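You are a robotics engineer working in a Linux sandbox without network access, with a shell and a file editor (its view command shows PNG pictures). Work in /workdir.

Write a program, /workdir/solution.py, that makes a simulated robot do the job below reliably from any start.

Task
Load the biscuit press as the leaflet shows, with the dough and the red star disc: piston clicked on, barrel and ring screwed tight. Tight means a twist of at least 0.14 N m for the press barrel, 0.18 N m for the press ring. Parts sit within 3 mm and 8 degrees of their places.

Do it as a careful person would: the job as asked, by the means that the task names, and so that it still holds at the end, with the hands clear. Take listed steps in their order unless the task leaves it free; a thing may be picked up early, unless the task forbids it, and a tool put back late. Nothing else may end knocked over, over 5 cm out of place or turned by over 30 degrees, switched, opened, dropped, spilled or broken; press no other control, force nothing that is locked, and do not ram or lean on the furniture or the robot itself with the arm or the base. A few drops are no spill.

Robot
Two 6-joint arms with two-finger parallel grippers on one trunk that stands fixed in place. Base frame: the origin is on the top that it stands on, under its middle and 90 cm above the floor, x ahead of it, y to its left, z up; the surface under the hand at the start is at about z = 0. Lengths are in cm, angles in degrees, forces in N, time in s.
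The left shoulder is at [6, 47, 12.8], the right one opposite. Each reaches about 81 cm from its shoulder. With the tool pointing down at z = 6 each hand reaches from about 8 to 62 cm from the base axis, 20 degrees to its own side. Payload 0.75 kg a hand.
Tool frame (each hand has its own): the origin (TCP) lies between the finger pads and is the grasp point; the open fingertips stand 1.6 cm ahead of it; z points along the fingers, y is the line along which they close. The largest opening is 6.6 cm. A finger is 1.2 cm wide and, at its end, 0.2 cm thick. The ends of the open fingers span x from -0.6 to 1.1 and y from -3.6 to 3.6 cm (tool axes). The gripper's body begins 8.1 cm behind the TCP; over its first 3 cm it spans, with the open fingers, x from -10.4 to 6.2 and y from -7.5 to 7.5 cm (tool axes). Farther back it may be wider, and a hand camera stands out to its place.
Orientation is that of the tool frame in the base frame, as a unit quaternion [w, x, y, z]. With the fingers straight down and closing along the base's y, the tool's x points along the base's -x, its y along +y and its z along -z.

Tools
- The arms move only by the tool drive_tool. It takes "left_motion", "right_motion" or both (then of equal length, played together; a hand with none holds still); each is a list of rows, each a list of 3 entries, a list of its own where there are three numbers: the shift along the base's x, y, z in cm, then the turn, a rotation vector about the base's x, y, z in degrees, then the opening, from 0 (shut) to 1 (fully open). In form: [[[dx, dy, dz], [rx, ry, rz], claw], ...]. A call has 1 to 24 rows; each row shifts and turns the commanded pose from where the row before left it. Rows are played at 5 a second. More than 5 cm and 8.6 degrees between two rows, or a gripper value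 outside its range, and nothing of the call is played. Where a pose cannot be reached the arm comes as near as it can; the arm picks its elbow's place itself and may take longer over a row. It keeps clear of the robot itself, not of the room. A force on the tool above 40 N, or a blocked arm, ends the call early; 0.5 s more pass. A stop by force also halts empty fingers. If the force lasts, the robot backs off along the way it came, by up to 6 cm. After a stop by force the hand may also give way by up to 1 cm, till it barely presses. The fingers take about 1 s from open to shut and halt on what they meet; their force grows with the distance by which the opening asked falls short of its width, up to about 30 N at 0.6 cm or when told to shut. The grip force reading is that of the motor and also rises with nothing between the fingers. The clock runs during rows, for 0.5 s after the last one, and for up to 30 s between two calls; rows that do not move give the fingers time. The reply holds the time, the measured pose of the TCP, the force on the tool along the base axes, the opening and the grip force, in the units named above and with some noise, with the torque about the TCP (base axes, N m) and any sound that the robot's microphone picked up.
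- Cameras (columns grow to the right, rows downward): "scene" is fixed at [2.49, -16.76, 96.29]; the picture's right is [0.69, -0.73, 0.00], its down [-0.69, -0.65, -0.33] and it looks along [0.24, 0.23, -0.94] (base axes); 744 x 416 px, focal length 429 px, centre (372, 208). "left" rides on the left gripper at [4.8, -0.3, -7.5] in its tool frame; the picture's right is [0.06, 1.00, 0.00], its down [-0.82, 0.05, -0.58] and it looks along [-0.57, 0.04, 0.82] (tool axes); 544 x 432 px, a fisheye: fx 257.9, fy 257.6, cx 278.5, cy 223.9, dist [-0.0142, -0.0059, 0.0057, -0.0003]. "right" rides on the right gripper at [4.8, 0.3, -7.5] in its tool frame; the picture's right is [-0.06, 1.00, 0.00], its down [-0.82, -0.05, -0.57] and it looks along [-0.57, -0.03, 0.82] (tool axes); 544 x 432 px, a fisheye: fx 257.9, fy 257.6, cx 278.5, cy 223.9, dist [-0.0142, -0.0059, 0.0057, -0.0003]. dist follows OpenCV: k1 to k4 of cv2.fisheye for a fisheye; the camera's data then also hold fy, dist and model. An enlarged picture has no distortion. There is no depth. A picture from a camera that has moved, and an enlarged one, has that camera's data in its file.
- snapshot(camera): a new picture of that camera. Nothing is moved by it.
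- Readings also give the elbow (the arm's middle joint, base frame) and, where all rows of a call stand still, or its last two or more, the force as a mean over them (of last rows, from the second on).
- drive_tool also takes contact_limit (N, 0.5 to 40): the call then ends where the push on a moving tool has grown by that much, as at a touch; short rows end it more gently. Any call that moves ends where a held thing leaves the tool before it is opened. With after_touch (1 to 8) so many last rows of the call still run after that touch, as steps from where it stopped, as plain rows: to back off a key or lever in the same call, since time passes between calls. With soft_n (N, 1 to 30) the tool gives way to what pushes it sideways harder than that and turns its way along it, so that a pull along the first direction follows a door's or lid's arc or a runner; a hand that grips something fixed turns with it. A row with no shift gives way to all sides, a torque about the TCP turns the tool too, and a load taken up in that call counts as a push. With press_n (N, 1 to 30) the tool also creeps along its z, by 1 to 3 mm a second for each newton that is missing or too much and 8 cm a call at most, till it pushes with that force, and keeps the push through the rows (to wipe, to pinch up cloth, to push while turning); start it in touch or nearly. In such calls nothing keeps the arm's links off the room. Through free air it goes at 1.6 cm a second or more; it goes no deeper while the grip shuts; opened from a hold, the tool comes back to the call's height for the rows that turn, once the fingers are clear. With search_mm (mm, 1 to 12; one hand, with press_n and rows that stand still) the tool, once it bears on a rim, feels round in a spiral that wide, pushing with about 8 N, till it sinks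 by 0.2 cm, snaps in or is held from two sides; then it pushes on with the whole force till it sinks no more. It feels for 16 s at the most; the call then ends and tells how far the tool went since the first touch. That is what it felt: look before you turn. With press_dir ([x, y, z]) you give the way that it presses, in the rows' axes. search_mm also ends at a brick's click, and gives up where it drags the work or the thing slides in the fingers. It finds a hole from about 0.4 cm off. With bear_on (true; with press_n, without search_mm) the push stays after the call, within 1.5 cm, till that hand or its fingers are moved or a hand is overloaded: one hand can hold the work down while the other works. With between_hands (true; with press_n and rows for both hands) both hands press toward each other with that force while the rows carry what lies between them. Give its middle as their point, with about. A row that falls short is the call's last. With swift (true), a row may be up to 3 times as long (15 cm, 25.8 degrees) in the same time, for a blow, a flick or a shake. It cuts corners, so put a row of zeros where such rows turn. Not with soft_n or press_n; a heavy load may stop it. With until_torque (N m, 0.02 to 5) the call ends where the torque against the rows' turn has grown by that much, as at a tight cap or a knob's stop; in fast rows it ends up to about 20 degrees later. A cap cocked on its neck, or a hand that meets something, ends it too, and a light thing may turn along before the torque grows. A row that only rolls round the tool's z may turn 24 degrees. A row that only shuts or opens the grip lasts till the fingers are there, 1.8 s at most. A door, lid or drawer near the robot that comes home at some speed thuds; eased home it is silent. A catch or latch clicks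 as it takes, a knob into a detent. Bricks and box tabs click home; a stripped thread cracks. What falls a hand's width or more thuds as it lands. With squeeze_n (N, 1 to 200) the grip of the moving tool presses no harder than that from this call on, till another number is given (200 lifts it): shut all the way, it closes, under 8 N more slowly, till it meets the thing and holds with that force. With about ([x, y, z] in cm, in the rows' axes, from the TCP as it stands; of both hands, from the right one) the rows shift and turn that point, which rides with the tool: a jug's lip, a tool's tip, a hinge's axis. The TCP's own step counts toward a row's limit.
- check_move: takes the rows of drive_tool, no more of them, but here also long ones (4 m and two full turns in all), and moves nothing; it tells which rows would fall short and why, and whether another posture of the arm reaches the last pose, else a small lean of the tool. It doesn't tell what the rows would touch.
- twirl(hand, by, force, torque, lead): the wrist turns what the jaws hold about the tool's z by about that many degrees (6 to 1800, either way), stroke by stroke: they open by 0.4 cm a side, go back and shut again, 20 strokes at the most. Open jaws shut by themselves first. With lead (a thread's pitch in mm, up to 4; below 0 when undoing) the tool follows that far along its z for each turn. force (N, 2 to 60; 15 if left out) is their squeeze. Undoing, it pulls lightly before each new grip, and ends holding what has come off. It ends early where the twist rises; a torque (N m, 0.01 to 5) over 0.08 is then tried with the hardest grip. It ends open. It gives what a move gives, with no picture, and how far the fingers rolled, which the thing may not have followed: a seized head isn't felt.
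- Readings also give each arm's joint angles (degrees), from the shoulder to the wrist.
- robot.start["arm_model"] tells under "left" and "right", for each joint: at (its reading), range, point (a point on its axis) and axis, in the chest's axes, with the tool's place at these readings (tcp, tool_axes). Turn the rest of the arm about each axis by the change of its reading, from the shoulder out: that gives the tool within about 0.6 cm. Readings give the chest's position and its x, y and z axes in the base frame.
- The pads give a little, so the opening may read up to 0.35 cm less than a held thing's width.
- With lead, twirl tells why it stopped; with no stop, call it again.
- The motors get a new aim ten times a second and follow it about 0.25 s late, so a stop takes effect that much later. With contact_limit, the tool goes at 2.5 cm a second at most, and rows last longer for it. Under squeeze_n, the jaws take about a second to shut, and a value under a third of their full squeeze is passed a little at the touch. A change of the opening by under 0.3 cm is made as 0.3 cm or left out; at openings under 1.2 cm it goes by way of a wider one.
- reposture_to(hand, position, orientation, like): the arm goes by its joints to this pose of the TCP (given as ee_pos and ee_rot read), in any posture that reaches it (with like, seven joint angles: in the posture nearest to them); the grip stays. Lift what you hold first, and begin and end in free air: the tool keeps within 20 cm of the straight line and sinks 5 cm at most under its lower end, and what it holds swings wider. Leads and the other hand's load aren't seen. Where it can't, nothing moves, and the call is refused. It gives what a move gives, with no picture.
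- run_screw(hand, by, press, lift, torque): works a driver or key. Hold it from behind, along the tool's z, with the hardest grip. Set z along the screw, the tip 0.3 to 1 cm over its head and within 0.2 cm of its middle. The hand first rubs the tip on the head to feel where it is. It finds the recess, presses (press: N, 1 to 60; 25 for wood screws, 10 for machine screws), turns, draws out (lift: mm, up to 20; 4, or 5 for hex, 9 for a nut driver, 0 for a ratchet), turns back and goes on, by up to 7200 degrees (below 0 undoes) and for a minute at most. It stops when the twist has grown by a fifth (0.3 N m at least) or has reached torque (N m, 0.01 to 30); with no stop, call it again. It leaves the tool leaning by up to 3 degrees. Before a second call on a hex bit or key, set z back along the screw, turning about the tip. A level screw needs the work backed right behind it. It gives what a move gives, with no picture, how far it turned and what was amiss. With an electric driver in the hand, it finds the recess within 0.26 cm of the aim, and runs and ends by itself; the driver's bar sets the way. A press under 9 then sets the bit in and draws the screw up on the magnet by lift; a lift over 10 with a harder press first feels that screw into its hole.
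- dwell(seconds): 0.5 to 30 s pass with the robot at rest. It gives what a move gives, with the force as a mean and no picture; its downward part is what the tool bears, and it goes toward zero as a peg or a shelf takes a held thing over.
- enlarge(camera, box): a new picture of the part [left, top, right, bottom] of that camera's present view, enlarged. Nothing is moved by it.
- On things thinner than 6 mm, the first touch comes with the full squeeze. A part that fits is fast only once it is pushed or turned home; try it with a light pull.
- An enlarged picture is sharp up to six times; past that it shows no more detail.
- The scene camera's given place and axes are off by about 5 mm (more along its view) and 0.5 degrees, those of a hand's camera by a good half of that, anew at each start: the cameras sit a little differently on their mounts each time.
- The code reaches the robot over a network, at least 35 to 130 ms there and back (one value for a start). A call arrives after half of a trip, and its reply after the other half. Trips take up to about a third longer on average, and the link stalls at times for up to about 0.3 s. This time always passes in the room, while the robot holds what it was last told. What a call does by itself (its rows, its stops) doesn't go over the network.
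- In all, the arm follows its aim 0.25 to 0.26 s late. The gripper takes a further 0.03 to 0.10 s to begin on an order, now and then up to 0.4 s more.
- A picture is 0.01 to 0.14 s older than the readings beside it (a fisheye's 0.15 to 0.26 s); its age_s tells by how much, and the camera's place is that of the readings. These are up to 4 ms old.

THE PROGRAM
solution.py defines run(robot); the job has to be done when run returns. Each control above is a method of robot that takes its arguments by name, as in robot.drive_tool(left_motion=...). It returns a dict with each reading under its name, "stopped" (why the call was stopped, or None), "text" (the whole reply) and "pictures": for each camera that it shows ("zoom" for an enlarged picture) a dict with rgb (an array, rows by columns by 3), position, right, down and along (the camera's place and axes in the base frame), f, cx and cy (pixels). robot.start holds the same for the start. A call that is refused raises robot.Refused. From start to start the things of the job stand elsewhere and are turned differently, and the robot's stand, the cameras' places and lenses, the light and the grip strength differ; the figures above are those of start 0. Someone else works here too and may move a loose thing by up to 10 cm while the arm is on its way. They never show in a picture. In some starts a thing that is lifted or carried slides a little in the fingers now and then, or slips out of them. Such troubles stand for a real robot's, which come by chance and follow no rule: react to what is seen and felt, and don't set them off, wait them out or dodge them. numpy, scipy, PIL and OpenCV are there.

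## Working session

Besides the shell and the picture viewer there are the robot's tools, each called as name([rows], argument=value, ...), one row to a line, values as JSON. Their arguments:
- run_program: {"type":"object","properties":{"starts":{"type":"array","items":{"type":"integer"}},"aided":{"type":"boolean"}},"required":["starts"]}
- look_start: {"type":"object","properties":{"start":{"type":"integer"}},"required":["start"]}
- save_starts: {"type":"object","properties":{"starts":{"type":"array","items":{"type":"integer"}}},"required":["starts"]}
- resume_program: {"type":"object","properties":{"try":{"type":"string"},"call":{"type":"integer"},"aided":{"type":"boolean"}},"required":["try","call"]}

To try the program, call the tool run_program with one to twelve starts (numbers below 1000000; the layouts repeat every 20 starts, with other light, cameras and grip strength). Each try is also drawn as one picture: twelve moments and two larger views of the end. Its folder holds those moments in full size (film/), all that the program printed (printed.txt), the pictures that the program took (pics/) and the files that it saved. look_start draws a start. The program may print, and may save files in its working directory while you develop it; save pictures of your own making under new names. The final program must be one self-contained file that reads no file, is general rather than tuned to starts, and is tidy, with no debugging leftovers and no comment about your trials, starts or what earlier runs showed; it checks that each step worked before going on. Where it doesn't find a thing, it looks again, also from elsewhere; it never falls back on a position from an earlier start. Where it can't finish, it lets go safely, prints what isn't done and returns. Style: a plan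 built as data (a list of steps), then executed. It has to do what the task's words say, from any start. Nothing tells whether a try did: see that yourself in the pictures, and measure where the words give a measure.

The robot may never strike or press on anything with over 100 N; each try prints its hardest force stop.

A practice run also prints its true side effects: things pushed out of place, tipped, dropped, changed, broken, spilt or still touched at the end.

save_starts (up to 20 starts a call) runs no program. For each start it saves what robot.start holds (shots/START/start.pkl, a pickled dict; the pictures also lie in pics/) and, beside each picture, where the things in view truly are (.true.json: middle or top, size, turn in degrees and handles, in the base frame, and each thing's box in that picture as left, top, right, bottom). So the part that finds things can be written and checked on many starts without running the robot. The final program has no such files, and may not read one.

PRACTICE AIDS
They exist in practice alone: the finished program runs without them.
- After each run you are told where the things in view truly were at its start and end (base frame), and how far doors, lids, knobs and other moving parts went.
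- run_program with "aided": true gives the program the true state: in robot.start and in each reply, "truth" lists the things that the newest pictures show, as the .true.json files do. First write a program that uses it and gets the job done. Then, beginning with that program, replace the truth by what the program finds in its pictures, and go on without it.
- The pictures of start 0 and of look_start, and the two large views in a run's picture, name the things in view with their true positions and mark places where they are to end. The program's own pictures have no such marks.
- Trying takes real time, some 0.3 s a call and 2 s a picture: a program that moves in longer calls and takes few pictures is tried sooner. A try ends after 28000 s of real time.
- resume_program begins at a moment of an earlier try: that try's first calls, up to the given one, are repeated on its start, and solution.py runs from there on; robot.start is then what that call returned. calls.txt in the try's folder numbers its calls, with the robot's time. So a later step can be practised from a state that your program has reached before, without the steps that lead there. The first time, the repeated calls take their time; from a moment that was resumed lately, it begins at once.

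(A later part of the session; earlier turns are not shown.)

```bash
cd /workdir && cat src/c_arm.py
```

```text
# ----------------------------------------------------------- the estimates

class Estimates:
    """A Kalman filter for what is off in each arm and its camera, and for where the parts stand."""

    def __init__(self):
        self.values, self.covariance, self.slots = np.zeros(0), np.zeros((0, 0)), {}

    def __getitem__(self, name):
        return self.values[self.slots[name]]

    def reset(self, name, values, spread):
        if name not in self.slots:
            self.slots[name] = len(self.values) + np.arange(len(values))
            self.values = np.r_[self.values, values]
            self.covariance = np.pad(self.covariance, (0, len(values)))
        slot = self.slots[name]
        self.values[slot] = values
        self.covariance[slot, :] = self.covariance[:, slot] = 0
        self.loosen(name, spread)

    def loosen(self, name, spread):
        slot = self.slots[name]
        self.covariance[slot, slot] += np.square(spread)

    def update(self, misfit, noise, gate=np.inf):
        """Makes misfit() small. Beyond the gate nothing changes; tells if the measurement was taken."""
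        before = self.values.copy()
        for attempt in range(3):
            now = misfit()
            rates = np.zeros((len(now), len(before)))
            for k in range(len(before)):
                self.values[k] += 1e-4
                rates[:, k] = (misfit() - now) * 1e4
                self.values[k] -= 1e-4
            expected = rates @ self.covariance @ rates.T + noise
            if attempt == 0 and now @ np.linalg.solve(expected, now) > gate ** 2:
                return False
            gain = np.linalg.solve(expected, rates @ self.covariance).T
            self.values = before - gain @ (now - rates @ (self.values - before))
        self.covariance = self.covariance - gain @ expected @ gain.T
        return True


# ------------------------------------------------------------------ an arm

class Arm:
    """One arm with its gripper and camera. Poses are true ones, as far as the estimates tell."""

    JOINTS = [0, 1, 3, 4, 5, 6]
    WIDEST = 6.6
    REACH = 59.0  # from the shoulder to the wrist
    TOUCH = 8.0   # a bearing that the joints' friction alone does not give

    def __init__(self, cell, side):
        self.cell, self.side, self.estimates = cell, side, cell.estimates
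        model = cell.robot.start["arm_model"][side]
        chest = np.array(cell.robot.start["chest position"])
        self.zero = np.array(model["at"])[self.JOINTS]
        self.ranges = np.array(model["range"])[self.JOINTS]
        self.points = np.array(model["point"])[self.JOINTS] + chest
        self.axes = unit(np.array(model["axis"])[self.JOINTS])
        self.home = self.read_pose()
        self.shoulder, self.wrist = self.points[1], self.home.inward(self.points[4])
        self.sense = np.sign(self.axes[5] @ self.home.axis)
        self.lens = cell.robot.start["pictures"][side]
        self.mount = self.home.inverse() * Camera(self.lens).pose
        self.estimates.reset(side + " joints", np.zeros(6), [1.0, 0.7, 0.7, 2.0, 2.0, 2.5])
        self.estimates.reset(side + " base", np.zeros(3), [0.4, 0.4, 0.4])
        self.estimates.reset(side + " mount", np.zeros(6), [0.3, 0.3, 0.4, 0.25, 0.25, 0.25])
        self.looked_from = self.joints()
        self.sag = np.zeros(2)
        self.claw = 1.0
        self.held, self.grasp = None, None

    # readings

    def reading(self, name):
        return self.cell.readings[f"{self.side}_{name}"]

    def read_pose(self):
        w, x, y, z = self.reading("ee_rot")
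        return Pose(self.reading("ee_pos"), Rotation.from_quat([x, y, z, w]).as_matrix())

    def joints(self):
        return np.array(self.reading("joint angles"))[self.JOINTS]

    def opening(self):
        return self.reading("grip_width")

    def bent_up(self):
        return self.joints()[4] < 0

    def roll(self):
        """The last joint's angle; it grows clockwise as seen from behind the hand."""
        return self.sense * self.joints()[5]

    def bearing(self):
        """How hard the tool bears down. The shoulder's torque tells that with the least friction in it."""
        points, axes, tool = self.chain(self.joints())
        torque = np.cross(axes[1], points[4] - points[1]) @ self.reading("ft_force")
        return float(torque / (np.cross(axes[1], tool.p - points[1]) @ UP))

    def twist(self):
        """How hard the tool twists clockwise, with the last joint's friction in it."""
        return float(-self.read_pose().axis @ self.reading("torque"))

    # kinematics

    def chain(self, joints):
        """The joints' points and axes, and the tool's pose, at these readings."""
        link, points, axes = Pose(np.zeros(3)), [], []
        for point, axis, angle in zip(self.points, self.axes, joints - self.zero):
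            points.append(link.outward(point))
            axes.append(link.R @ axis)
            link = link.turned(axes[-1] * angle, points[-1])
        return np.array(points), np.array(axes), link * self.home

    def stretch(self, pose):
        return length(pose.outward(self.wrist) - self.shoulder)

    def facing(self, point):
        """The yaw at which the hand's camera faces the shoulder from this point."""
        return heading(point - self.shoulder)

    def posture(self, goal):
        """The joint angles for a pose, or None where it is out of easy reach."""
        if self.stretch(goal) > self.REACH:
            return None
        joints = self.zero.copy()
        for _ in range(20):
            points, axes, tool = self.chain(joints)
            error = np.r_[goal.p - tool.p, swing(tool.axis, goal.axis)]
            if length(error) < 0.2:
                joints[5] = wrap(joints[5] + self.sense * turn_vector(tool.R.T @ goal.R)[2])
                room = np.minimum(joints - self.ranges[:, 0], self.ranges[:, 1] - joints)
                return joints if room.min() > 3 and joints[4] > 20 else None
            rates = np.c_[np.radians(np.cross(axes, tool.p - points)), axes - np.outer(axes @ tool.axis, tool.axis)]
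            step = np.linalg.lstsq(rates[:5].T, error, rcond=None)[0]
            joints[:5] += step * min(1.0, 20 / np.abs(step).max())
        return None

    def corrected(self, read, chain):
        for point, axis, error in list(zip(chain[0], chain[1], self.estimates[self.side + " joints"]))[::-1]:
            read = read.turned(axis * error, point)
        return read.shifted(self.estimates[self.side + " base"])

    def pose(self):
        return self.corrected(self.read_pose(), self.chain(self.joints()))

    def true_mount(self):
        error = self.estimates[self.side + " mount"]
        return Pose(self.mount.p + error[:3], turn(error[3:]) @ self.mount.R)

    # looking

    def photograph(self, points=None, margin=0.0):
        """A picture, enlarged round the points if given, and a function for the tool's pose in it."""
        if points is None:
            picture = self.cell.robot.snapshot(camera=self.side)["pictures"][self.side]
        else:
            lens = Camera(self.lens, self.pose() * self.true_mount())
            pixels = np.clip(lens.pixels(points), 0, lens.size)
            half = np.ptp(pixels, axis=0).max() / 2 + margin * lens.f[0] / length(points.mean(0) - lens.pose.p)
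            half = np.clip(half, 46, 150)
            middle = np.clip((pixels.min(0) + pixels.max(0)) / 2, half, lens.size - half)
            box = [float(v) for v in np.r_[middle - half, middle + half]]
            picture = self.cell.robot.enlarge(camera=self.side, box=box)["pictures"]["zoom"]
        camera = Camera(picture)
        read, chain = camera.pose * self.mount.inverse(), self.chain(self.joints())
        travel = np.abs(self.joints() - self.looked_from)
        self.estimates.loosen(self.side + " joints", 0.01 + 0.003 * np.minimum(travel, 40))
        self.looked_from = self.joints()
        camera.pose = self.corrected(read, chain) * self.true_mount()
        return camera, lambda: self.corrected(read, chain)

    def calibrate_mount(self):
        """Finds how the camera sits on the hand from where the open fingers show; tells if that worked."""
        fingers = Fingers(self.opening())
        camera, tool = self.photograph(self.pose().outward(fingers.corners), 0.2)
        fit = find_shape(camera, fingers, tool(), 0.8, [0.4, 0.4, 0.5, 0.25, 0.25, 0.25])
        seen = camera.pose.inverse() * fit.pose
        tips = np.array([[0.3, y, Fingers.TIP] for y in (-3.3, 3.3)])
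        return fit.match > 0.7 and self.estimates.update(
            lambda: ((self.true_mount() * seen).outward(tips) - tips).ravel(), 0.025 ** 2 * np.eye(6), gate=6)

    # moving

    def play(self, twists, **options):
        """Shifts and turns the tool, a row for each twist. Tells whether a torque limit stopped it."""
        askew = turn(swing(self.pose().axis, self.read_pose().axis))
        rows = [[twist[:3].tolist(), (askew @ twist[3:]).tolist(), self.claw] for twist in twists]
        for first in range(0, len(rows), 24):
            stopped = self.cell.order("drive_tool", **{self.side + "_motion": rows[first:first + 24]}, **options)
            if stopped and "until_torque" in options and "torque" in stopped:
                return True
            if stopped:
                raise Trouble(stopped)
        return False

    def path(self, start, goal, roll, speed=2.5):
        """Eased poses from start to goal, and the last joint's angle at the end, which stays in its range."""
        tip = swing(start.axis, goal.axis)
        spin = turn_vector((turn(tip) @ start.R).T @ goal.R)[2]
        final = roll + spin + wrap(self.facing(goal.p) - self.facing(start.p))
        spin += wrap(final) - final
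        shift = goal.p - start.p
        count = int(np.ceil(max(length(shift) / speed, (length(tip) + abs(spin)) / 5.2, 1e-6)))
        share = np.linspace(0, 1, count + 1)
        share = share * share * (3 - 2 * share)
        return [Pose(start.p + s * shift, turn(s * tip) @ start.R @ turn(s * spin * UP)) for s in share], wrap(final)

    def move(self, *goals, speed=2.5):
        """Goes through poses in straight lines, to within a few millimetres."""
        poses, roll = [self.pose()], self.roll()
        for goal in goals:
            more, roll = self.path(poses[-1], goal, roll, speed)
            poses += more[1:]
        self.play([a.twist_to(b) for a, b in zip(poses, poses[1:])] + [np.zeros(6)])

    def bend_wrist(self, goal, bend):
        """Goes by the joints to a pose in free air, with the wrist bent down (above 0) or up."""
        x, y, z, w = Rotation.from_matrix(goal.R).as_quat()
        like = list(self.reading("joint angles"))
        like[4:] = 0.0, bend, 0.0
        self.cell.order("reposture_to", hand=self.side, position=goal.p.tolist(), orientation=[w, x, y, z], like=like)

    def step(self, goal, pace=2.0, **options):
        twist = self.pose().twist_to(goal)
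        count = int(np.ceil(max(length(twist[:3]) / 0.4, length(twist[3:]) / pace, 1)))
        return self.play([twist / count] * count, **options)

    def descend(self, goal, point=UP, within=0.1, stride=3.0):
        """Comes straight down to a pose in steps, each of which mends what is off to the side.

        The joints' friction then acts one way only. point: the place on the tool that has to be true.
        Ends at a touch. Tells how much higher than the goal the tool is.
        """
        tries = 5
        for _ in range(60):
            pose = self.pose()
            off = pose.outward(point) - goal.outward(point)
            true = length(off[:2]) < within and length(swing(pose.axis, goal.axis)) < 12 * within
            tries -= off[2] < 0.1
            if (off[2] < 0.1 and true) or tries < 0 or self.bearing() > self.TOUCH:
                break
            down = np.clip(off[2], 0, np.clip(off[2] / 2, 0.3, stride))
            self.step(goal.raised(max(off[2], -0.3) - down))
        return off[2]

    def rise(self, height):
        """Goes straight up in steps, each of which mends what is off to the side."""
        goal = self.pose().raised(height)
        for _ in range(30):
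            rest = goal.p[2] - self.pose().p[2]
            if rest < 0.15:
                break
            self.step(goal.raised(-max(rest - 0.5, 0)))

    def bear(self, spot, force, angle=0.0, **options):
        """One step with the hand upright over a spot: nearer to bearing with a force, and round by an angle.

        The hand hangs a little under its command. It is turned about the commanded axis, so that it does not wobble;
        what wobble is left tells how that axis lies.
        """
        pose = self.pose()
        lift = np.clip((self.bearing() - force) / 16, -0.4, 0.4) - PITCH * angle / 360
        twist = np.r_[0.3 * (spot - pose.p)[:2], lift, 0.6 * swing(pose.axis, -UP) + angle * unit(np.r_[self.sag, -1])]
        count = int(np.ceil(max(length(twist[3:]) / 8.2, 1)))
        stopped = self.play([twist / count] * count, **options)
        if angle > 30 and not stopped:
            wobble = self.pose().axis[:2] - 0.4 * pose.axis[:2]
            self.sag += 0.5 * np.linalg.solve(turn(-angle * UP)[:2, :2] - np.eye(2), wobble)
        return stopped

    def ease_off(self):
        """Takes the push off what the tool bears on."""
        pose = self.pose()
        for count in range(12):
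            if self.bearing() < (2 if count else 5.5):
                break
            self.step(pose.raised(self.pose().p[2] - pose.p[2] + min(0.4, 0.1 + self.bearing() / 20)))

    def set_opening(self, opening, squeeze=200):
        self.claw = float(np.clip(opening / self.WIDEST, 0, 1))
        self.play([np.zeros(6)] * 3, squeeze_n=squeeze)
```

```bash
cd /workdir && sed -n 1,290p src/e_job.py
```

```text
# ----------------------------------------------------------------- the job

# floor: about how high its foot is at first; grip: the fingertips' height on it; width: the opening when it is held;
# squeeze: the grip's force; rest and seat: its foot's height on the press when let go and at the end;
# twist: what counts as tight.
Part = namedtuple("Part", "floor grip width squeeze rest seat twist")
FULL_SQUEEZE = 200
PARTS = {
    "head": Part(0.0, 4.3, 5.3, FULL_SQUEEZE, 0.0, 0.0, None),
    "barrel": Part(0.3, 10.2, 4.9, FULL_SQUEEZE, 6.75, 6.0, 0.14),
    "dough": Part(0.3, 6.6, 3.5, 4.5, 11.9, 9.3, None),
    "disc": Part(1.2, 0.5, 4.8, FULL_SQUEEZE, 17.4, 17.4, None),
    "ring": Part(0.3, 0.95, 5.65, FULL_SQUEEZE, 17.7, 16.9, 0.18),
    "piston": Part(0.3, 0.95, 4.05, FULL_SQUEEZE, 7.7, 7.5, None),
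}
PITCH = 0.3
LEANS = (0, 10, 18, 25, 31, 37, 43)
OVER_LOW_THINGS, OVER_TALL_THINGS = 5.0, 15.0
GOOD_MATCH, CLEAR_MATCH = 0.45, 0.62
VIEWS = [np.array([x, y, 0.0]) for x, y in [(24, 19), (24, -19), (22, 0), (34, 16), (34, -16), (15, 20), (15, -20),
                                             (33, -1), (26, 32), (26, -32), (14, -1), (39, 28), (39, -28)]]

Transfer = namedtuple("Transfer", "cost arm yaw lean")


def gripping(place, height, yaw, lean=0.0):
    """The tool's pose for holding a part, with the fingertips' lowest corner at that height on it."""
    slope = np.sin(np.radians(lean))
    pad = np.array([0.9 * slope, 0.0, Fingers.TIP])
    rotation = hand_rotation(yaw, lean)
    tool = Pose(place.p + (height + (Fingers.NEAR - pad[0]) * slope) * UP - rotation @ pad, rotation)
    return tool.turned(swing(UP, place.axis), place.p)


def approach(tool, depth):
    """The way in to a grip that lies at some depth below a part's top: high above, near, and just above."""
    near = tool.raised(depth + 2.5)
    back = max(3.0, (OVER_TALL_THINGS - near.at(Fingers.TIP)[2]) / -near.axis[2])
    return near.shifted(-back * near.axis), near, tool.raised(depth + 1.0)


def carrying(grasp, foot, rotation):
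    """The tool's pose, about so turned, that stands the held part upright with its foot at a point."""
    tool = Pose(np.zeros(3), rotation)
    part = tool * grasp
    return tool.turned(swing(part.axis, UP), part.p).shifted(foot - part.p)


def peering(tool):
    """A pose near this one from which the camera sees past the held part to where it goes."""
    return tool * Pose([-2.5, 0.0, -3.5])


class Cell:
    """The robot, what it knows of the things on the table, and the steps of the job."""

    def __init__(self, robot):
        self.robot, self.readings, self.estimates = robot, robot.start, Estimates()
        self.arms = [Arm(self, "left"), Arm(self, "right")]
        self.known = {}    # how the loose things whose places are known are turned; the head stands for the press
        self.lost = {}     # where to look first for the others
        self.fitted = {}   # the heights of the parts on the press
        self.free_twist = {}
        self.snapped = False

    def order(self, control, **arguments):
        try:
            self.readings = getattr(self.robot, control)(**arguments)
        except self.robot.Refused as reason:
            raise Trouble(str(reason))
        self.snapped |= "snap" in self.readings["text"]
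        return self.readings["stopped"]

    # what stands where

    def shape(self, name):
        shape = SHAPES[name]
        for part, z in self.fitted.items() if name == "head" else ():
            shape = shape.under(SHAPES[part], z)
        return shape

    def held_shape(self, arm):
        shape = self.shape(arm.held)
        soft = PARTS[arm.held].squeeze < FULL_SQUEEZE
        return Squashed(shape, (arm.opening() + 0.07) / (2 * shape.radius)) if soft else shape

    def place(self, name):
        return Pose(self.estimates[name], self.known[name])

    def remember(self, name, pose, spread):
        flat = tilt_of(pose) < 6
        self.known[name] = np.eye(3) if flat else turn(swing(UP, pose.axis))
        middle = self.shape(name).middle
        foot = pose.at(middle) - middle * self.known[name][:, 2]
        if name == "head" and flat:
            self.estimates.reset(name, foot * [1, 1, 0], [spread, spread, 0.02])
        else:
            self.estimates.reset(name, foot, [spread] * 3)

    def lose(self, name):
        self.lost[name] = self.estimates[name]
        del self.known[name]
        return Trouble(f"the {name} is not where it was")

    def on_press(self, z):
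        return self.place("head").at(z)

    def things(self, but=()):
        return [(self.shape(name), self.place(name)) for name in self.known if name not in but]

    def clearance(self, arm, tools, but=()):
        """How near the hand and what it holds come to the things, at these poses."""
        body = HAND if arm.held is None else np.vstack([HAND, arm.grasp.outward(self.shape(arm.held).corners)])
        points = np.vstack([tool.outward(body) for tool in tools])
        things = self.things(but) + [(MAST, Pose(np.zeros(3)))]
        return min(shape.distance(place.inward(points)) for shape, place in things)

    # looking

    def blockers(self, arm, tool, but=()):
        held = [(self.held_shape(arm), tool * arm.grasp)] if arm.held and arm.held not in but else []
        return [(Fingers(arm.opening()), tool)] + held + self.things(but)

    def measure(self, arm, name, shape, guess, reach, tilt):
        """Fits a shape to an enlarged picture of the place where it is thought to be."""
        camera, tool = arm.photograph(guess.outward(shape.corners), reach + 0.5)
        spread = [reach, reach, max(0.3, reach / 2), tilt, tilt, 1]
        fit = find_shape(camera, shape, guess, reach, spread, self.blockers(arm, tool(), but=[name]))
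        return fit, camera, tool

    def learn(self, arm, name, fit, camera, tool):
        """Takes from a fit both the thing's place and what is off in the arm."""
        middle, seen = self.shape(name).middle, camera.pose.inverse() * fit.pose

        def misfit():
            pose = tool() * arm.true_mount() * seen
            return np.r_[pose.at(middle) - self.estimates[name] - middle * UP, swing(UP, pose.axis)[:2]]

        noise = fit.covariance[:5, :5] + np.diag([0.015, 0.015, 0.03, 0.15, 0.15]) ** 2
        for _ in range(2):
            if self.estimates.update(misfit, noise, gate=5):
                self.known[name] = np.eye(3)
                return
            self.estimates.loosen(name, [1.0, 1.0, 0.0 if name == "head" else 0.7])
        self.remember(name, fit.pose, 0.5)

    def sight(self, arm, name, reach):
        """Looks closely at a thing whose place is about known."""
        fit, camera, tool = self.measure(arm, name, self.shape(name), self.place(name), reach, 3)
        if fit.match < GOOD_MATCH:
            raise self.lose(name)
        self.learn(arm, name, fit, camera, tool)

    def sight_top(self, arm):
        """The pose of the press as its top shows it; the top is what the next part has to meet."""
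        press = self.shape("head")
        fit = self.measure(arm, "head", press.top(3.2), self.place("head"), 0.5, 0.5)[0]
        if fit.match < GOOD_MATCH:
            raise self.lose("head")
        return Pose(fit.pose.at(press.height) - press.height * UP)

    def sight_on_press(self, arm, name, z):
        """Fits the topmost part of the press. Gives the fit and its foot's height."""
        shape, own = SHAPES[name].top(3.2), "head" if name in self.fitted else name
        fit = self.measure(arm, own, shape, Pose(self.on_press(z)), 0.7, 4)[0]
        return fit, fit.pose.at(shape.height)[2] - shape.height - self.on_press(0)[2]

    def check_grip(self, arm):
        """Makes sure that the part is held, and tells whether it was seen how it sits in the fingers."""
        if not self.holds(arm):
            raise Trouble(f"the {arm.held} is not held as it should be")
        shape, hand = self.held_shape(arm), arm.pose()
        camera, tool = arm.photograph((hand * arm.grasp).outward(shape.corners), 1.5)
        blockers, fits = self.blockers(arm, tool(), but=[arm.held]), []
        for pivot in (0, 10, -10, 20, -20, 32, -32):
            guess = tool() * arm.grasp.turned([0, pivot, 0], Fingers.TIP * UP)
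            fits.append(find_shape(camera, shape, guess, 1.0, [0.7, 0.7, 0.5, 4, 4, 1], blockers))
            if fits[0].match > CLEAR_MATCH:
                break
        best = max(fits, key=lambda fit: fit.match + 0.05 * (fit is fits[0]))
        if best.match > GOOD_MATCH:
            arm.grasp = tool().inverse() * best.pose
        return best.match > GOOD_MATCH

    def holds(self, arm):
        return arm.held is not None and abs(arm.opening() - PARTS[arm.held].width) < 0.5

    def missing(self):
        return [name for name in PARTS if name not in self.known and name not in self.fitted]

    def find_all(self):
        """Looks from one place after another till every loose thing is found."""
        views = [self.lost[name] * [1, 1, 0] for name in self.missing() if name in self.lost]
        views += sorted(VIEWS, key=lambda view: length(view - views[0])) if views else VIEWS
        for view in views:
            if self.missing():
                self.survey(view)
        if self.missing():
            raise Trouble(f"the {self.missing()[0]} is not to be seen")

    def survey(self, view):
        """Seeks the missing things round a point; what seems to be there is checked from another side."""
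        arm = min(self.arms, key=lambda arm: length(view - arm.shoulder))
        rotations = [hand_rotation(arm.facing(view), lean) for lean in LEANS]
        poses = [Pose(view, rotation) * Pose([-1.8, 0, -27]) for rotation in rotations]
        pose = next((pose for pose in poses if arm.stretch(pose) < 56 and arm.posture(pose) is not None), None)
        if pose is None:
            return
        aside = 3 * pose.R[:, 1]
        self.travel(arm, pose.shifted(aside))
        camera, tool = arm.photograph()
        survey = Survey(camera, self.blockers(arm, tool()))
        guesses = [(name, camera.pose.inverse() * guess) for name in self.missing()
                   for score, guess in survey.candidates(self.shape(name), self.paints(name), PARTS[name].floor)[:2]
                   if score > 0.4]
        if guesses:
            arm.move(pose.shifted(-aside))
        for name, seen in guesses:
            if name in self.missing():
                self.confirm(arm, name, tool() * arm.true_mount() * seen)

    def paints(self, name):
        return PAINTS[name][:1] if name == "head" and self.fitted else PAINTS[name]

    def confirm(self, arm, name, guess):
        shape = self.shape(name)
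        fit, camera, tool = self.measure(arm, name, shape, guess, 0.8, 3)
        moved = length(fit.pose.at(shape.middle) - guess.at(shape.middle))
        if fit.match > 0.55 and fit.seen > 0.7 and moved < 1.5 and abs(fit.pose.p[2] - PARTS[name].floor) < 2.5:
            self.known[name] = np.eye(3)
            floor = np.r_[fit.pose.p[:2], PARTS[name].floor]
            self.estimates.reset(name, floor, [3.0, 3.0, 0.02 + PARTS[name].floor / 2])
            self.learn(arm, name, fit, camera, tool)

    # getting about

    def travel(self, arm, goal):
        """Goes to a pose by a way that clears the things, once the other arm has made room."""
        for other in self.arms:
            if other is not arm and not other.bent_up():
                self.park(other)
        self.go(arm, goal)

    def go(self, arm, goal):
        start = arm.pose()
        least = min(start.p[2], goal.p[2])
        if length((goal.p - start.p)[:2]) > 6:
            hanging = start.p[2] - (start * arm.grasp).p[2] + OVER_LOW_THINGS if arm.held else 0.0
            least = max(least, hanging or OVER_TALL_THINGS + Fingers.TIP)
        enough = min(2.5, self.clearance(arm, [goal]) - 0.3)
        for height in least + 1.5 * np.arange(16):
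            first, second = (pose.raised(max(0.0, height - pose.p[2])) for pose in (start, goal))
            if self.clearance(arm, arm.path(first, second, arm.roll())[0]) > enough:
                break
        arm.move(first, second, goal)

    def park(self, arm):
        spot = np.array([24.0, np.sign(arm.shoulder[1]) * 37.0, 26.0])
        goal = Pose(spot, hand_rotation(arm.facing(spot)))
        if arm.bent_up():
            back = arm.pose() * Pose([0, 0, -7])
            arm.move(back, back.raised(14), speed=1.5)
            arm.bend_wrist(goal, 90)
        elif length(arm.pose().p - spot) > 4:
            self.go(arm, goal)

    def upright_arm(self):
        """The arm that best reaches over the press with its hand upright."""
        top = Pose(self.on_press(self.shape("head").height))
        tools = {arm: gripping(top, 2, arm.facing(top.p)) for arm in self.arms if not arm.bent_up()}
        arm = min(tools, key=lambda arm: arm.stretch(tools[arm]))
        if arm.posture(tools[arm]) is None:
            raise Trouble("the press is out of reach")
        return arm

    def plan_transfer(self, name, foot):
        """Chooses the arm, and the hand's yaw and lean, for taking a part and bringing its foot to a point."""
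        place, height, options = self.place(name), PARTS[name].grip, []
        beside = [name, "head"] if place.p[2] > 5 else [name]
        for arm in self.arms:
            for lean in LEANS:
                there = peering(gripping(Pose(foot), height, arm.facing(foot), lean))
                if arm.posture(there) is None:
                    continue
                for aside in range(-150, 151, 15):
                    yaw = arm.facing(place.p) + aside
                    tool = gripping(place, height, yaw, lean)
                    tools = [tool, *approach(tool, self.shape(name).height - height)]
                    strain = sum(max(0.0, arm.stretch(pose) - 55.5) for pose in (there, tools[1]))
                    crowding = max(0.0, 2.2 - self.clearance(arm, tools, but=beside))
```

```bash
cd /workdir && sed -n 290,540p src/e_job.py
```

```text
                    crowding = max(0.0, 2.2 - self.clearance(arm, tools, but=beside))
                    cost = lean / 10 + abs(aside) / 100 + strain + 3 * crowding + arm.stretch(tool) / 4
                    options.append((Transfer(cost, arm, yaw, lean), tools, crowding))
        for transfer, tools, crowding in sorted(options, key=lambda option: option[0].cost):
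            if crowding < 2.0 and all(transfer.arm.posture(tool) is not None for tool in tools[:2]):
                return transfer
        raise Trouble(f"no way to take the {name} and bring it to its place")

    # handling

    def take(self, name, transfer):
        arm, part = transfer.arm, PARTS[name]
        depth = self.shape(name).height - part.grip

        def tool():
            return gripping(self.place(name), part.grip, transfer.yaw, transfer.lean)

        self.travel(arm, approach(tool(), depth)[0])
        self.sight(arm, name, 1.5)
        arm.move(approach(tool(), depth)[1], speed=1.5)
        arm.descend(approach(tool(), depth)[2], within=0.15)
        self.sight(arm, name, 0.7)
        if arm.descend(tool(), stride=0.4) > 0.45:
            raise Trouble(f"the fingers met something at the {name}")
        arm.ease_off()
        arm.set_opening(0, part.squeeze)
        place = self.place(name) * Pose(np.zeros(3), turn(transfer.yaw * UP))
        arm.held, arm.grasp = name, arm.pose().inverse() * place
        self.lose(name)
        arm.rise(1.5)
        self.check_grip(arm)

    def let_go(self, arm, clear):
        """Opens the hand and lifts it by that much."""
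        arm.ease_off()
        arm.set_opening(arm.WIDEST)
        arm.held = None
        arm.rise(clear)

    def insert(self, arm, lean):
        """Lowers the held part into its place on the press; where it meets a rim, lifts it and tries again."""
        mouth = self.shape("head").height
        rotation = hand_rotation(arm.facing(self.on_press(0)), lean)

        def outlook():
            return peering(carrying(arm.grasp, self.on_press(mouth), rotation))

        self.travel(arm, outlook().raised(1))
        self.sight(arm, "head", 1.5)
        for miss in [np.zeros(3)] * 3 + list(circle(0.12, 0, 4)):
            arm.descend(outlook().raised(-1), within=0.3)
            self.check_grip(arm)
            entered = self.enter(arm, self.sight_top(arm).shifted(miss), rotation)
            self.estimates.loosen("head", [0.2, 0.2, 0])
            if entered:
                return
            arm.ease_off()
            arm.rise(mouth + 1 - (arm.pose() * arm.grasp).p[2])
            self.check_grip(arm)
            arm.move(outlook(), speed=1)
            self.sight(arm, "head", 0.8)
        raise Trouble(f"the {arm.held} does not go into its place")

    def enter(self, arm, press, rotation):
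        """Tells whether the held part went all the way down. A soft grip hides a touch, so it is watched too."""
        part, mouth = PARTS[arm.held], self.shape("head").height

        def lower(z, within, stride):
            return arm.descend(carrying(arm.grasp, press.at(z), rotation), arm.grasp.p, within, stride) < 0.4

        lower(mouth + 0.35, 0.06, 3.0)
        if part.squeeze < FULL_SQUEEZE:
            if not (lower(mouth - 0.9, 0.2, 0.35) and self.check_grip(arm)):
                return False
            foot = press.inward((arm.pose() * arm.grasp).p)
            if length(foot[:2]) > 0.6 or foot[2] > mouth - 0.4:
                return False
        return lower(part.rest, 0.3, 0.35)

    def come_over(self, name, aside):
        """Brings the nearer hand upright over the top of the press. Gives the arm, its yaw and the press's pose."""
        self.find_all()
        top, arm = self.shape("head").height, self.upright_arm()
        yaw = arm.facing(self.on_press(0)) + aside
        self.travel(arm, gripping(Pose(self.on_press(top)), 2, yaw))
        self.sight(arm, "head", 1.2)
        arm.descend(gripping(Pose(self.on_press(top)), 0.7, yaw), within=0.15)
        fit, z = self.sight_on_press(arm, name, self.fitted[name])
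        if fit.match > GOOD_MATCH:
            self.fitted[name] = float(np.clip(z, PARTS[name].seat, PARTS[name].rest))
        return arm, yaw, self.sight_top(arm)

    def grip_to_turn(self, name):
        arm, yaw, press = self.come_over(name, 158)
        if arm.descend(gripping(press, self.fitted[name] + PARTS[name].grip, yaw), within=0.08, stride=0.4) > 0.45:
            raise Trouble(f"the fingers met something at the {name}")
        arm.set_opening(0)
        self.estimates.loosen("head", [0.5, 0.5, 0])
        if abs(arm.opening() - PARTS[name].width) > 0.3:
            raise Trouble(f"the {name} is not held as it should be")
        return arm, press.p

    def from_the_side(self, arm, back):
        """The pose of a level hand that is so far from holding the barrel."""
        foot = self.on_press(0)
        return gripping(Pose(foot), 10.5, arm.facing(foot), 86) * Pose([0, 0, 0.6 - back])

    def steady(self, arm):
        """Takes hold of the barrel from the side."""
        for each in self.arms:
            self.park(each)
        arm.bend_wrist(self.from_the_side(arm, 9).raised(14), -60)
        arm.move(self.from_the_side(arm, 9))
        for reach, way in ((2.0, (7, 5.5, 4.5)), (0.8, (3.5, 2.5, 1.5, 0.7, 0, 0))):
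            self.sight(arm, "head", reach)
            for back in way:
                arm.step(self.from_the_side(arm, back))
        arm.set_opening(0)
        self.estimates.loosen("head", [0.3, 0.3, 0])
        if abs(arm.opening() - PARTS["barrel"].width) > 0.3:
            raise Trouble("the barrel is not held as it should be")

    def leave_press(self, arm):
        arm.ease_off()
        self.remember("head", Pose(arm.pose().at(1.0)), 0.4)
        self.let_go(arm, self.on_press(self.shape("head").height)[2] + 0.7 - arm.pose().at(Fingers.TIP)[2])

    # the steps

    def prepare(self, _):
        for arm in sorted(self.arms, key=lambda arm: abs(arm.pose().p[1])):
            self.park(arm)
            if not arm.calibrate_mount():
                raise Trouble(f"the {arm.side} fingers do not show clearly")

    def put_on(self, name):
        self.find_all()
        part = PARTS[name]
        transfer = self.plan_transfer(name, self.on_press(self.shape("head").height))
        self.take(name, transfer)
        self.insert(transfer.arm, transfer.lean)
        self.lost[name] = self.on_press(0)
        self.let_go(transfer.arm, SHAPES[name].height - part.grip + 1.0)
        height = part.rest if part.rest < part.seat + 1 else part.seat
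        fit, z = self.sight_on_press(transfer.arm, name, height)
        if fit.match < GOOD_MATCH:
            raise Trouble(f"the {name} is not on the press")
        if z > height + 0.3 or tilt_of(fit.pose) > 5:
            self.remember(name, fit.pose, 0.3)
            raise Trouble(f"the {name} does not sit right")
        self.fitted[name] = height

    def click(self, name):
        arm, yaw, press = self.come_over(name, 0)
        arm.set_opening(2.4)
        goal = gripping(press, self.shape("head").height, yaw) * Pose([-0.3, 0, 0])
        arm.descend(goal.raised(0.2), within=0.08)
        for _ in range(20):
            if self.snapped or arm.bearing() > 31:
                break
            arm.bear(goal.p, 40)
        self.estimates.loosen("head", [0.5, 0.5, 0])
        arm.ease_off()
        arm.rise(1.0)
        arm.set_opening(arm.WIDEST)
        if not self.snapped:
            raise Trouble(f"the {name} did not click")
        self.fitted[name] = PARTS[name].seat

    def screw(self, name):
        """Runs a part down its thread. The hand bears on it, so that the table's friction holds the press."""
        part, twists = PARTS[name], []
        for _ in range(7):
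            arm, spot = self.grip_to_turn(name)
            seated, left = False, self.fitted[name] - part.seat
            while arm.roll() < 128 and not seated:
                stopped = arm.bear(spot, 6 if left > 0.12 else 10, 40, until_torque=0.1)
                twists.append(arm.twist())
                left -= PITCH * 40 / 360
                seated = stopped or twists[-1] > np.median(twists) + 0.12 or left < -0.15
            self.fitted[name] = part.seat + max(left, 0.0)
            self.leave_press(arm)
            if seated and self.sight_on_press(arm, name, self.fitted[name])[1] < part.seat + 0.2:
                self.fitted[name], self.free_twist[name] = part.seat, float(np.clip(np.median(twists), 0.03, 0.12))
                return
        raise Trouble(f"the {name} does not run down its thread")

    def tighten(self, name, most=22.0, angle=4.0):
        """Turns on in small steps till the twist is well over what counts as tight.

        It bears down with that force at most, and less where the pads begin to slide down the part.
        """
        part = PARTS[name]
        arm, spot = self.grip_to_turn(name)
        lowest = arm.pose().p[2] - min(2.5, part.grip - 0.4)
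        twists, force, best = [0.0] * 3, min(most, 15.0), 0.0
        while best < 1.8 * part.twist and arm.pose().p[2] > lowest and len(twists) < 50:
            height = arm.pose().p[2]
            arm.bear(spot, force, angle if arm.bearing() > force - 7 else 0)
            twists.append(arm.twist() - self.free_twist[name])
            force = min(most, force + (1.0 if arm.pose().p[2] > height - 0.12 else -1.5))
            best = max(best, np.mean(twists[-3:]))
        self.leave_press(arm)
        if best < part.twist + 0.06:
            raise Trouble(f"the {name} is not tight")

    def hold_and_tighten(self, name):
        self.find_all()
        holder = next(arm for arm in self.arms if arm is not self.upright_arm())
        self.steady(holder)
        self.tighten(name, most=7.0, angle=2.0)
        holder.set_opening(holder.WIDEST)
        self.park(holder)

    def clear_away(self, _):
        for arm in self.arms:
            self.park(arm)

    def recover(self):
        """After trouble: sets down what is held, and gets the hands open and clear."""
        for arm in self.arms:
            if self.holds(arm):
                foot = self.lost[arm.held]
                self.go(arm, carrying(arm.grasp, foot + 2 * UP, arm.pose().R))
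                arm.descend(carrying(arm.grasp, foot - 0.1 * UP, arm.pose().R), arm.grasp.p, 0.2, stride=0.4)
            elif arm.held:
                self.lost[arm.held] = (arm.pose().p + self.lost[arm.held]) / 2
            if not arm.bent_up() and (arm.claw < 1 or arm.bearing() > arm.TOUCH):
                self.let_go(arm, 3)
        for arm in self.arms:
            if arm.bent_up():
                arm.set_opening(arm.WIDEST)
                self.park(arm)


PLAN = [
    (Cell.prepare, "cameras"),
    (Cell.put_on, "piston"),
    (Cell.click, "piston"),
    (Cell.put_on, "barrel"),
    (Cell.screw, "barrel"),
    (Cell.tighten, "barrel"),
    (Cell.put_on, "dough"),
    (Cell.put_on, "disc"),
    (Cell.put_on, "ring"),
    (Cell.screw, "ring"),
    (Cell.hold_and_tighten, "ring"),
    (Cell.clear_away, "hands"),
]
```

```bash
cd /workdir && cat exp/dbg.py exp/r1.py seg.sh; cat layouts.txt | head -30; ls runs | tail -20
```

```text
# ======================= development add-on (not in the final build)
import pickle, time, traceback
np.set_printoptions(precision=2,suppress=True,linewidth=200)
class D: n=0; calls=0; tag=''; cell=None; log=None; stops=None
def note(*a): print(*a); print(*a,file=D.log)
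def detail(*a): print(*a,file=D.log)
def overlay(camera,shape,fit,blockers=()):
    im=camera.tones.astype('u1').copy()
    _,px,n,_=shown_edges(camera,shape,fit.pose,blockers,7)
    if len(px):
        o,w=edge_peaks(camera,px,n,4); k=(w*np.exp(-.5*o**2)).max(1)
        for q,kk in zip(px,k): cv2.circle(im,tuple(np.round(q).astype(int)),1,(0,255,0) if kk>.3 else (255,0,255),-1)
    return im
_find_shape=find_shape
def find_shape(camera,shape,guess,reach,spread,blockers=()):
    fit=_find_shape(camera,shape,guess,reach,spread,blockers); D.n+=1
    who=traceback.extract_stack()[-2].name
    if who=='measure': who=traceback.extract_stack()[-3].name
    cv2.imwrite(f'o{D.n:03d}_{who}.jpg',overlay(camera,shape,fit,blockers)[...,::-1])
    detail(f'   [{D.n}] {who} mid',fit.pose.at(shape.middle),'moved',fit.pose.at(shape.middle)-guess.at(shape.middle),'tilt',np.degrees(fit.pose.axis[:2]),'match %.2f seen %.2f'%(fit.match,fit.seen))
    return fit
class Counter:
    def __init__(s,robot): s.r=robot; s.start=robot.start; s.Refused=robot.Refused
    def __getattr__(s,k):
        def f(**a):
            D.calls+=1; r=getattr(s.r,k)(**a)
            if k=='drive_tool':
                c=D.cell; c.readings=r
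                for arm in c.arms:
                    m=a.get(arm.side+'_motion')
                    if m:
                        st=[f.name for f in traceback.extract_stack() if f.name not in('f','order','play','step','wrapped')]
                        p=arm.pose()
                        detail(f"      {D.calls} {st[-2]}.{st[-1]} {arm.side[0]} n{len(m)} t{r['time']:.0f}",p.p,'lean',np.degrees(-p.axis[:2]),'roll %.0f N %.1f T %.2f w %.2f g %.0f'%(arm.roll(),arm.bearing(),arm.twist(),arm.opening(),arm.reading('grip_force')),*(['foot',(p*arm.grasp).p] if arm.held else []))
                extra=[l for l in r['text'].split('\n') if not l.startswith(('left','right','chest','time','truth','stops so far'))]
                if extra: (detail if 'torque grew' in extra[0] or 'left the tool' in extra[0] else note)('   TEXT',D.calls,extra)
            if k=='reposture_to': detail('      reposture',D.calls,r[a['hand']+'_joint angles'],r[a['hand']+'_ee_pos'],r['stopped'])
            return r
        return f
TN={'piston':'press piston','ring':'press ring','barrel':'press barrel','head':'biscuit press head','disc':'star disc','dough':'dough roll'}
def truths(c):
    T={}
    for cam in('scene','left','right'):
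        for t in c.robot.snapshot(camera=cam).get('truth',[]): T[t['name']]=t
        if all(n in T for n in TN.values()): break
    return {n:T[t] for n,t in TN.items() if t in T}
def show_truth(c,tag=''):
    if 'truth' in c.robot.start:
        for n,t in truths(c).items(): detail('   TRUTH',tag,n,t['centre'],'yaw',t['yaw'],'tilt',t['tilt'],t['foot_top_z'])
_find_all=Cell.find_all
def find_all(self):
    miss=self.missing()
    if not miss: return
    try: _find_all(self)
    finally:
        if 'truth' in self.robot.start:
            T=truths(self); line=''
            for n in miss:
                if n in T: line+=f" {n}:"+(' err %.1f'%length(self.place(n).p[:2]-T[n]['centre'][:2]) if n in self.known else ' NOT FOUND')+(f" at {T[n]['centre']} tilt {T[n]['tilt']}" if len(miss)<6 else '')
            note('   find'+line)
Cell.find_all=find_all
_cand=Survey.candidates
def candidates(self,shape,paints,floor):
    r=_cand(self,shape,paints,floor); detail('   candidates',paints[0],[(round(float(s),2),p.p.round(1).tolist()) for s,p in r[:3]]); return r
Survey.candidates=candidates
def wrap_method(cls,name,show=lambda r:r,out=note):
    f=getattr(cls,name)
    def wrapped(self,*a,**k):
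        r=f(self,*a,**k); out('  ',name,*[x for x in a if isinstance(x,str)],'->',show(r)); return r
    setattr(cls,name,wrapped)
wrap_method(Cell,'plan_transfer',lambda t:'%s yaw %.0f lean %.0f cost %.1f'%(t.arm.side,t.yaw,t.lean,t.cost),detail)
wrap_method(Cell,'sight_on_press',lambda r:'%.2f match %.2f tilt %.1f'%(r[1],r[0].match,tilt_of(r[0].pose)),detail)
wrap_method(Arm,'descend',lambda z:'%.2f'%z,detail)
def checkpoint(c,tag):
    def plain(v):
        if isinstance(v,Pose): return ('POSE',v.p,v.R)
        if isinstance(v,dict): return {k:plain(x) for k,x in v.items()}
        return v
    pickle.dump((D.calls,D.n,c.robot.start,plain({k:v for k,v in c.__dict__.items() if k not in('robot','arms','estimates')}),c.estimates.__dict__,[plain({k:a.__dict__[k] for k in('looked_from','claw','held','grasp')}) for a in c.arms]),open(f'ck_{tag}.pkl','wb'))
def restore(robot,path):
    def rich(v):
        if isinstance(v,tuple) and v and v[0]=='POSE': return Pose(v[1],v[2])
        if isinstance(v,dict): return {k:rich(x) for k,x in v.items()}
        return v
    D.calls,D.n,start,state,E,arms=pickle.load(open(path,'rb'))
    r=Counter(robot); r.start=start; c=Cell(r); c.__dict__.update(rich(state)); c.estimates.__dict__.update(E)
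    for a,d in zip(c.arms,arms): a.__dict__.update(rich(d))
    return c
_tighten=Cell.tighten
def tighten(self,name,**k):
    pos=D.log.tell()
    try: _tighten(self,name,**k)
    finally:
        import re
        L=open('detail.txt').read()[pos:].split('\n'); R=[re.search(r'N (\S+) T (\S+)',l) for l in L if 'tighten.bear' in l]
        if R: note('   tighten',name,'free %.2f n %d'%(self.free_twist[name],len(R)),'N',R[-1][1],'T',*[r[2] for r in R[-5:]])
Cell.tighten=tighten
PLAN[:]=[(getattr(Cell,p[0].__name__),)+tuple(p[1:]) for p in PLAN]
RESUME=None
def run(robot):
    D.log=open('detail.txt','w',buffering=1)
    first=0
    if RESUME: c=restore(robot,RESUME[0]); first=RESUME[1]
    else: c=Cell(Counter(robot))
    D.cell=c
    for k,(step,name) in enumerate(PLAN):
        if k<first: continue
        for attempt in range(4):
            checkpoint(c,f'{k}_{attempt}'); detail(f'STEP {k}_{attempt} {step.__name__} {name} call {D.calls} t {c.readings["time"]}')
            try:
                try:
                    step(c,name); break
                except Trouble as e:
                    note('TROUBLE',step.__name__,name,str(e)[:90],'call',D.calls); show_truth(c)
                    if 'not to be seen' in str(e): return
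                    c.recover()
            except Trouble as e: note('RECOVERY FAILED',e); return
        else: note('GAVE UP'); return
        show_truth(c)
    note('DONE',c.readings['time'],D.calls)
#!/bin/bash
# seg.sh rundir from to  : detail lines between two calls
awk -v a=$2 -v b=$3 '{ if ($1 ~ /^[0-9]+$/) n=$1; if (n>=a && n<=b) print }' /workdir/runs/$1/detail.txt | grep -v "TRUTH\|descend ->" | sed 's/  */ /g; s/\[ /[/g; s/ \]/]/g' | cut -c1-${4:-170}
--- 0 [34.3, 7.98, 23.23] [29.83, -18.9, 25.99] [  2.49 -16.76  96.29] 429.3 [0.01, 0.01, 12.8]
    bar disc [36.0, -27.8, 1.9] [5.0, 5.0, 1.0] -90.0 0 [1.4, 2.4]
    biscuit press head [22.4, -5.9, 4.4] [9.1, 9.2, 8.7] -99.0 0 [0.0, 8.7]
    biscuit press leaflet [59.2, 11.5, 13.3] [42.0, 19.3, 26.5] -88.0 0 [0.0, 26.5]
    dough roll [32.5, -17.3, 4.3] [4.0, 4.0, 7.8] -34.0 0 [0.4, 8.2]
    flower disc [26.0, -27.8, 1.9] [5.0, 5.0, 1.0] -90.0 0 [1.4, 2.4]
    press barrel [36.1, 19.9, 6.4] [5.0, 5.0, 12.0] -89.0 0 [0.4, 12.4]
    press disc tray [31.0, -23.0, 0.7] [19.0, 20.0, 1.4] -90.0 0 [0.0, 1.4]
    press parts tray [31.1, 19.8, 0.6] [19.0, 20.0, 1.2] -89.0 0 [0.0, 1.2]
    press piston [24.5, 14.5, 1.3] [4.2, 4.2, 1.8] 100.0 0 [0.4, 2.2]
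    press ring [27.5, 23.1, 1.3] [5.8, 5.8, 1.8] -107.0 0 [0.4, 2.2]
    star disc [26.0, -18.2, 1.9] [5.0, 5.0, 1.0] -90.0 0 [1.4, 2.4]
--- 1 [32.72, 13.14, 23.31] [32.95, -12.47, 23.28] [-9.03 18.03 95.37] 571.5 [-0.02, 0.02, 12.81]
    bar disc [26.0, -27.8, 1.9] [5.0, 5.0, 1.0] -90.0 0 [1.4, 2.4]
    biscuit press head [13.9, -2.2, 4.4] [9.1, 9.2, 8.7] -75.0 0 [0.0, 8.7]
    biscuit press leaflet [50.1, 8.5, 13.3] [42.0, 19.3, 26.5] -92.0 0 [0.0, 26.5]
    chopping board [55.0, -37.0, 0.7] [38.0, 25.0, 1.3] 90.0 0 [0.0, 1.3]
    dough roll [22.3, -18.2, 4.3] [4.0, 4.0, 7.8] 18.0 0 [0.4, 8.2]
    flower disc [16.0, -27.8, 1.9] [5.0, 5.0, 1.0] -90.0 0 [1.4, 2.4]
    press barrel [28.1, 21.6, 6.4] [5.0, 5.0, 12.0] -102.0 0 [0.4, 12.4]
    press disc tray [21.0, -23.0, 0.7] [19.0, 20.0, 1.4] -90.0 0 [0.0, 1.4]
    press parts tray [23.2, 22.6, 0.6] [19.0, 20.0, 1.2] -102.0 0 [0.0, 1.2]
    press piston [20.2, 16.2, 1.3] [4.2, 4.2, 1.8] 17.0 0 [0.4, 2.2]
    press ring [17.7, 25.0, 1.3] [5.8, 5.8, 1.8] -170.0 0 [0.4, 2.2]
    star disc [16.0, -18.2, 1.9] [5.0, 5.0, 1.0] -90.0 0 [1.4, 2.4]
--- 2 [28.62, 3.22, 26.05] [34.52, -23.46, 23.39] [-12.06   8.43  93.9 ] 571.5 [-0.01, 0.0, 12.8]
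    bar disc [26.0, -32.8, 1.9] [5.0, 5.0, 1.0] -90.0 0 [1.4, 2.4]
    biscuit press head [18.0, -5.0, 4.4] [9.1, 9.2, 8.7] 51.0 0 [0.0, 8.7]
    biscuit press leaflet [50.3, 5.8, 13.3] [42.0, 19.3, 26.5] -80.0 0 [0.0, 26.5]
    chopping board [55.0, -42.0, 0.7] [38.0, 25.0, 1.3] 90.0 0 [0.0, 1.3]
016_start29
017_start15
017_start3
017_start9
018_start15
018_start19
018_start3
018_start9
019_start3
020_start3
021_start3
022_start3
023_start40
023_start41
023_start42
023_start44
023_start45
023_start46
023_start47
023_start49
```

```bash
cd /workdir && cat runs/023_start40/printed.txt | cut -c1-250; grep -n "STEP" runs/023_start40/detail.txt; ./seg.sh 023_start40 345 376 200; tail -5 runs/023_start40/calls.txt | cut -c1-200; ls runs/023_start40 | head -100 | tr '\n' ' '
```

```text
   find head: err 0.3 barrel: err 0.5 dough: err 0.5 disc: err 0.4 ring: err 0.4 piston: err 0.3
   TEXT 124 ['heard: snap']
   tighten barrel free 0.05 n 6 N 17.2 T 0.08 0.23 0.28 0.34 0.30
TROUBLE put_on dough stopped in row 6 (right hand): the held thing left the tool; the commanded pose is now the call 372
   find dough: NOT FOUND at [38.7, -17.1, 2.9] tilt 81
TROUBLE put_on dough the dough is not to be seen call 425
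1:STEP 0_0 prepare cameras call 0 t 0.0
12:STEP 1_0 put_on piston call 5 t 6.7
134:STEP 2_0 click piston call 104 t 107.8
175:STEP 3_0 put_on barrel call 135 t 141.2
251:STEP 4_0 screw barrel call 198 t 203.5
378:STEP 5_0 tighten barrel call 308 t 354.1
429:STEP 6_0 put_on dough call 349 t 399.9
473:STEP 6_1 put_on dough call 382 t 442.0
 345 let_go.rise r n2 t397 [22.79 -5.73 18.98] lean [0.34 0.29] roll -140 N -4.2 T -0.01 w 6.55 g 0
 346 let_go.rise r n2 t398 [22.89 -5.79 19.5] lean [0.34 0.29] roll -140 N -3.1 T -0.01 w 6.55 g 0
 347 let_go.rise r n2 t399 [22.92 -5.86 19.62] lean [0.06 0.45] roll -140 N -7.5 T 0.01 w 6.55 g 0
 348 let_go.rise r n2 t400 [22.92 -5.82 20.19] lean [0.06 0.45] roll -140 N -6.1 T 0.02 w 6.55 g 0
 tighten barrel free 0.05 n 6 N 17.2 T 0.08 0.23 0.28 0.34 0.30
STEP 6_0 put_on dough call 349 t 399.9
 plan_transfer dough -> right yaw 48 lean 18 cost 10.9
 350 go.move r n24 t406 [29.07 -14.82 23.21] lean [-8.95 -6.27] roll -32 N -5.9 T 0.06 w 6.55 g 0
 351 go.move r n16 t409 [31.06 -18.53 17.87] lean [-11.07 -10.47] roll 6 N 3.3 T -0.03 w 6.55 g 0
 [47] sight mid [32.31 -17.31 5.39] moved [-0.01 -0.06 -0.2] tilt [0.48 0.46] match 0.76 seen 1.00
 353 take.move r n5 t411 [32.19 -17.38 12.56] lean [-11.9 -13.21] roll 5 N 3.7 T 0.01 w 6.55 g 0
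 354 take.descend r n3 t412 [32.31 -17.36 11.76] lean [-11.9 -13.22] roll 5 N 4.4 T 0.07 w 6.55 g 0
 355 take.descend r n2 t413 [32.2 -17.47 11.35] lean [-11.54 -13.21] roll 4 N 3.9 T 0.06 w 6.55 g 0
 356 take.descend r n1 t414 [32.23 -17.43 11.04] lean [-11.59 -13.11] roll 4 N 5.1 T 0.06 w 6.55 g 0
 [48] sight mid [32.44 -17.2 5.6] moved [0.05 0.04 0.03] tilt [0.18 0.18] match 0.83 seen 1.00
 358 take.descend r n2 t415 [32.34 -17.36 10.59] lean [-11.91 -13.86] roll 4 N 4.0 T 0.06 w 6.55 g 0
 359 take.descend r n2 t416 [32.32 -17.5 10.16] lean [-11.7 -13.24] roll 4 N 4.0 T -0.05 w 6.55 g 0
 360 take.descend r n2 t418 [32.35 -17.42 9.88] lean [-11.66 -13.1] roll 5 N 4.6 T -0.08 w 6.55 g 0
 361 take.descend r n2 t418 [32.23 -17.37 9.4] lean [-11.65 -13.02] roll 5 N 4.2 T -0.08 w 6.55 g 0
 362 take.descend r n1 t419 [32.18 -17.35 9.08] lean [-12.03 -13.23] roll 4 N 3.2 T -0.01 w 6.55 g 0
 363 take.descend r n1 t420 [32.16 -17.33 8.81] lean [-11.54 -13.27] roll 4 N 2.9 T 0.11 w 6.55 g 0
 364 take.descend r n1 t421 [32.34 -17.47 8.71] lean [-11.56 -13.24] roll 4 N 3.9 T 0.08 w 6.55 g 0
 365 take.set_opening r n3 t424 [32.36 -17.43 8.58] lean [-11.51 -13.59] roll 4 N 1.9 T 0.09 w 3.38 g 3
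 366 take.rise r n2 t425 [32.28 -17.52 8.55] lean [-11.22 -13.2] roll 4 N -2.8 T -0.06 w 3.43 g 5 foot [32.3 -17.37 0.37]
 367 take.rise r n2 t426 [32.24 -17.65 8.59] lean [-11.08 -12.92] roll 4 N -7.8 T 0.05 w 3.43 g 5 foot [32.24 -17.54 0.41]
 368 take.rise r n2 t428 [32.36 -17.52 8.92] lean [-11.34 -13.17] roll 4 N -7.7 T 0.03 w 3.43 g 5 foot [32.4 -17.38 0.74]
 369 take.rise r n2 t428 [32.4 -17.37 9.41] lean [-11.48 -13.44] roll 4 N -8.3 T 0.10 w 3.43 g 4 foot [32.46 -17.19 1.23]
 370 take.rise r n2 t430 [32.31 -17.39 10.02] lean [-11.68 -13.85] roll 4 N -8.2 T 0.05 w 3.43 g 5 foot [32.39 -17.14 1.85]
 [49] check_grip mid [32.53 -17.17 6.91] moved [0.16 0.04 -0.09] tilt [-0.58 -1.1] match 0.86 seen 0.98
 372 go.move r n15 t432 [32.58 -16.74 22.55] lean [-11.79 -14.13] roll 4 N 0.9 T -0.03 w 1.17 g 0 foot [32.89 -16.35 14.29]
 TEXT 372 ['stopped in row 6 (right hand): the held thing left the tool; the commanded pose is now the measured one']
TROUBLE put_on dough stopped in row 6 (right hand): the held thing left the tool; the commanded pose is now the call 372
 374 let_go.set_opening r n3 t434 [32.62 -16.77 22.56] lean [-11.99 -13.97] roll 4 N 0.5 T -0.01 w 6.55 g 0 foot [32.96 -16.4 14.3]
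 375 let_go.rise r n2 t435 [32.57 -16.84 22.71] lean [-11.74 -13.73] roll 4 N -2.1 T -0.02 w 6.55 g 0
 376 let_go.rise r n2 t436 [32.65 -16.69 23.39] lean [-11.8 -14.06] roll 4 N 0.8 T 0.02 w 6.55 g 0
424 510.2 s snapshot
425 510.3 s snapshot
426 510.4 s snapshot
427 510.5 s snapshot
428 510.5 s snapshot
calls.txt ck_0_0.pkl ck_1_0.pkl ck_2_0.pkl ck_3_0.pkl ck_4_0.pkl ck_5_0.pkl ck_6_0.pkl ck_6_1.pkl detail.txt film film.png o001_calibrate_mount.jpg o002_calibrate_mount.jpg o003_confirm.jpg o004_confirm.jpg o005_confirm.jpg o006_confirm.jpg o007_confirm.jpg o008_confirm.jpg o009_confirm.jpg o010_confirm.jpg o011_confirm.jpg o012_confirm.jpg o013_sight.jpg o014_sight.jpg o015_check_grip.jpg o016_sight.jpg o017_check_grip.jpg o018_sight_top.jpg o019_check_grip.jpg o020_sight.jpg o021_check_grip.jpg o022_sight_top.jpg o023_sight_on_press.jpg o024_sight.jpg o025_sight_on_press.jpg o026_sight_top.jpg o027_sight.jpg o028_sight.jpg o029_check_grip.jpg o030_sight.jpg o031_check_grip.jpg o032_sight_top.jpg o033_sight_on_press.jpg o034_sight.jpg o035_sight_on_press.jpg o036_sight_top.jpg o037_sight.jpg o038_sight_on_press.jpg o039_sight_top.jpg o040_sight.jpg o041_sight_on_press.jpg o042_sight_top.jpg o043_sight_on_press.jpg o044_sight.jpg o045_sight_on_press.jpg o046_sight_top.jpg o047_sight.jpg o048_sight.jpg o049_check_grip.jpg o050_confirm.jpg pics printed.txt solution.py 
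```

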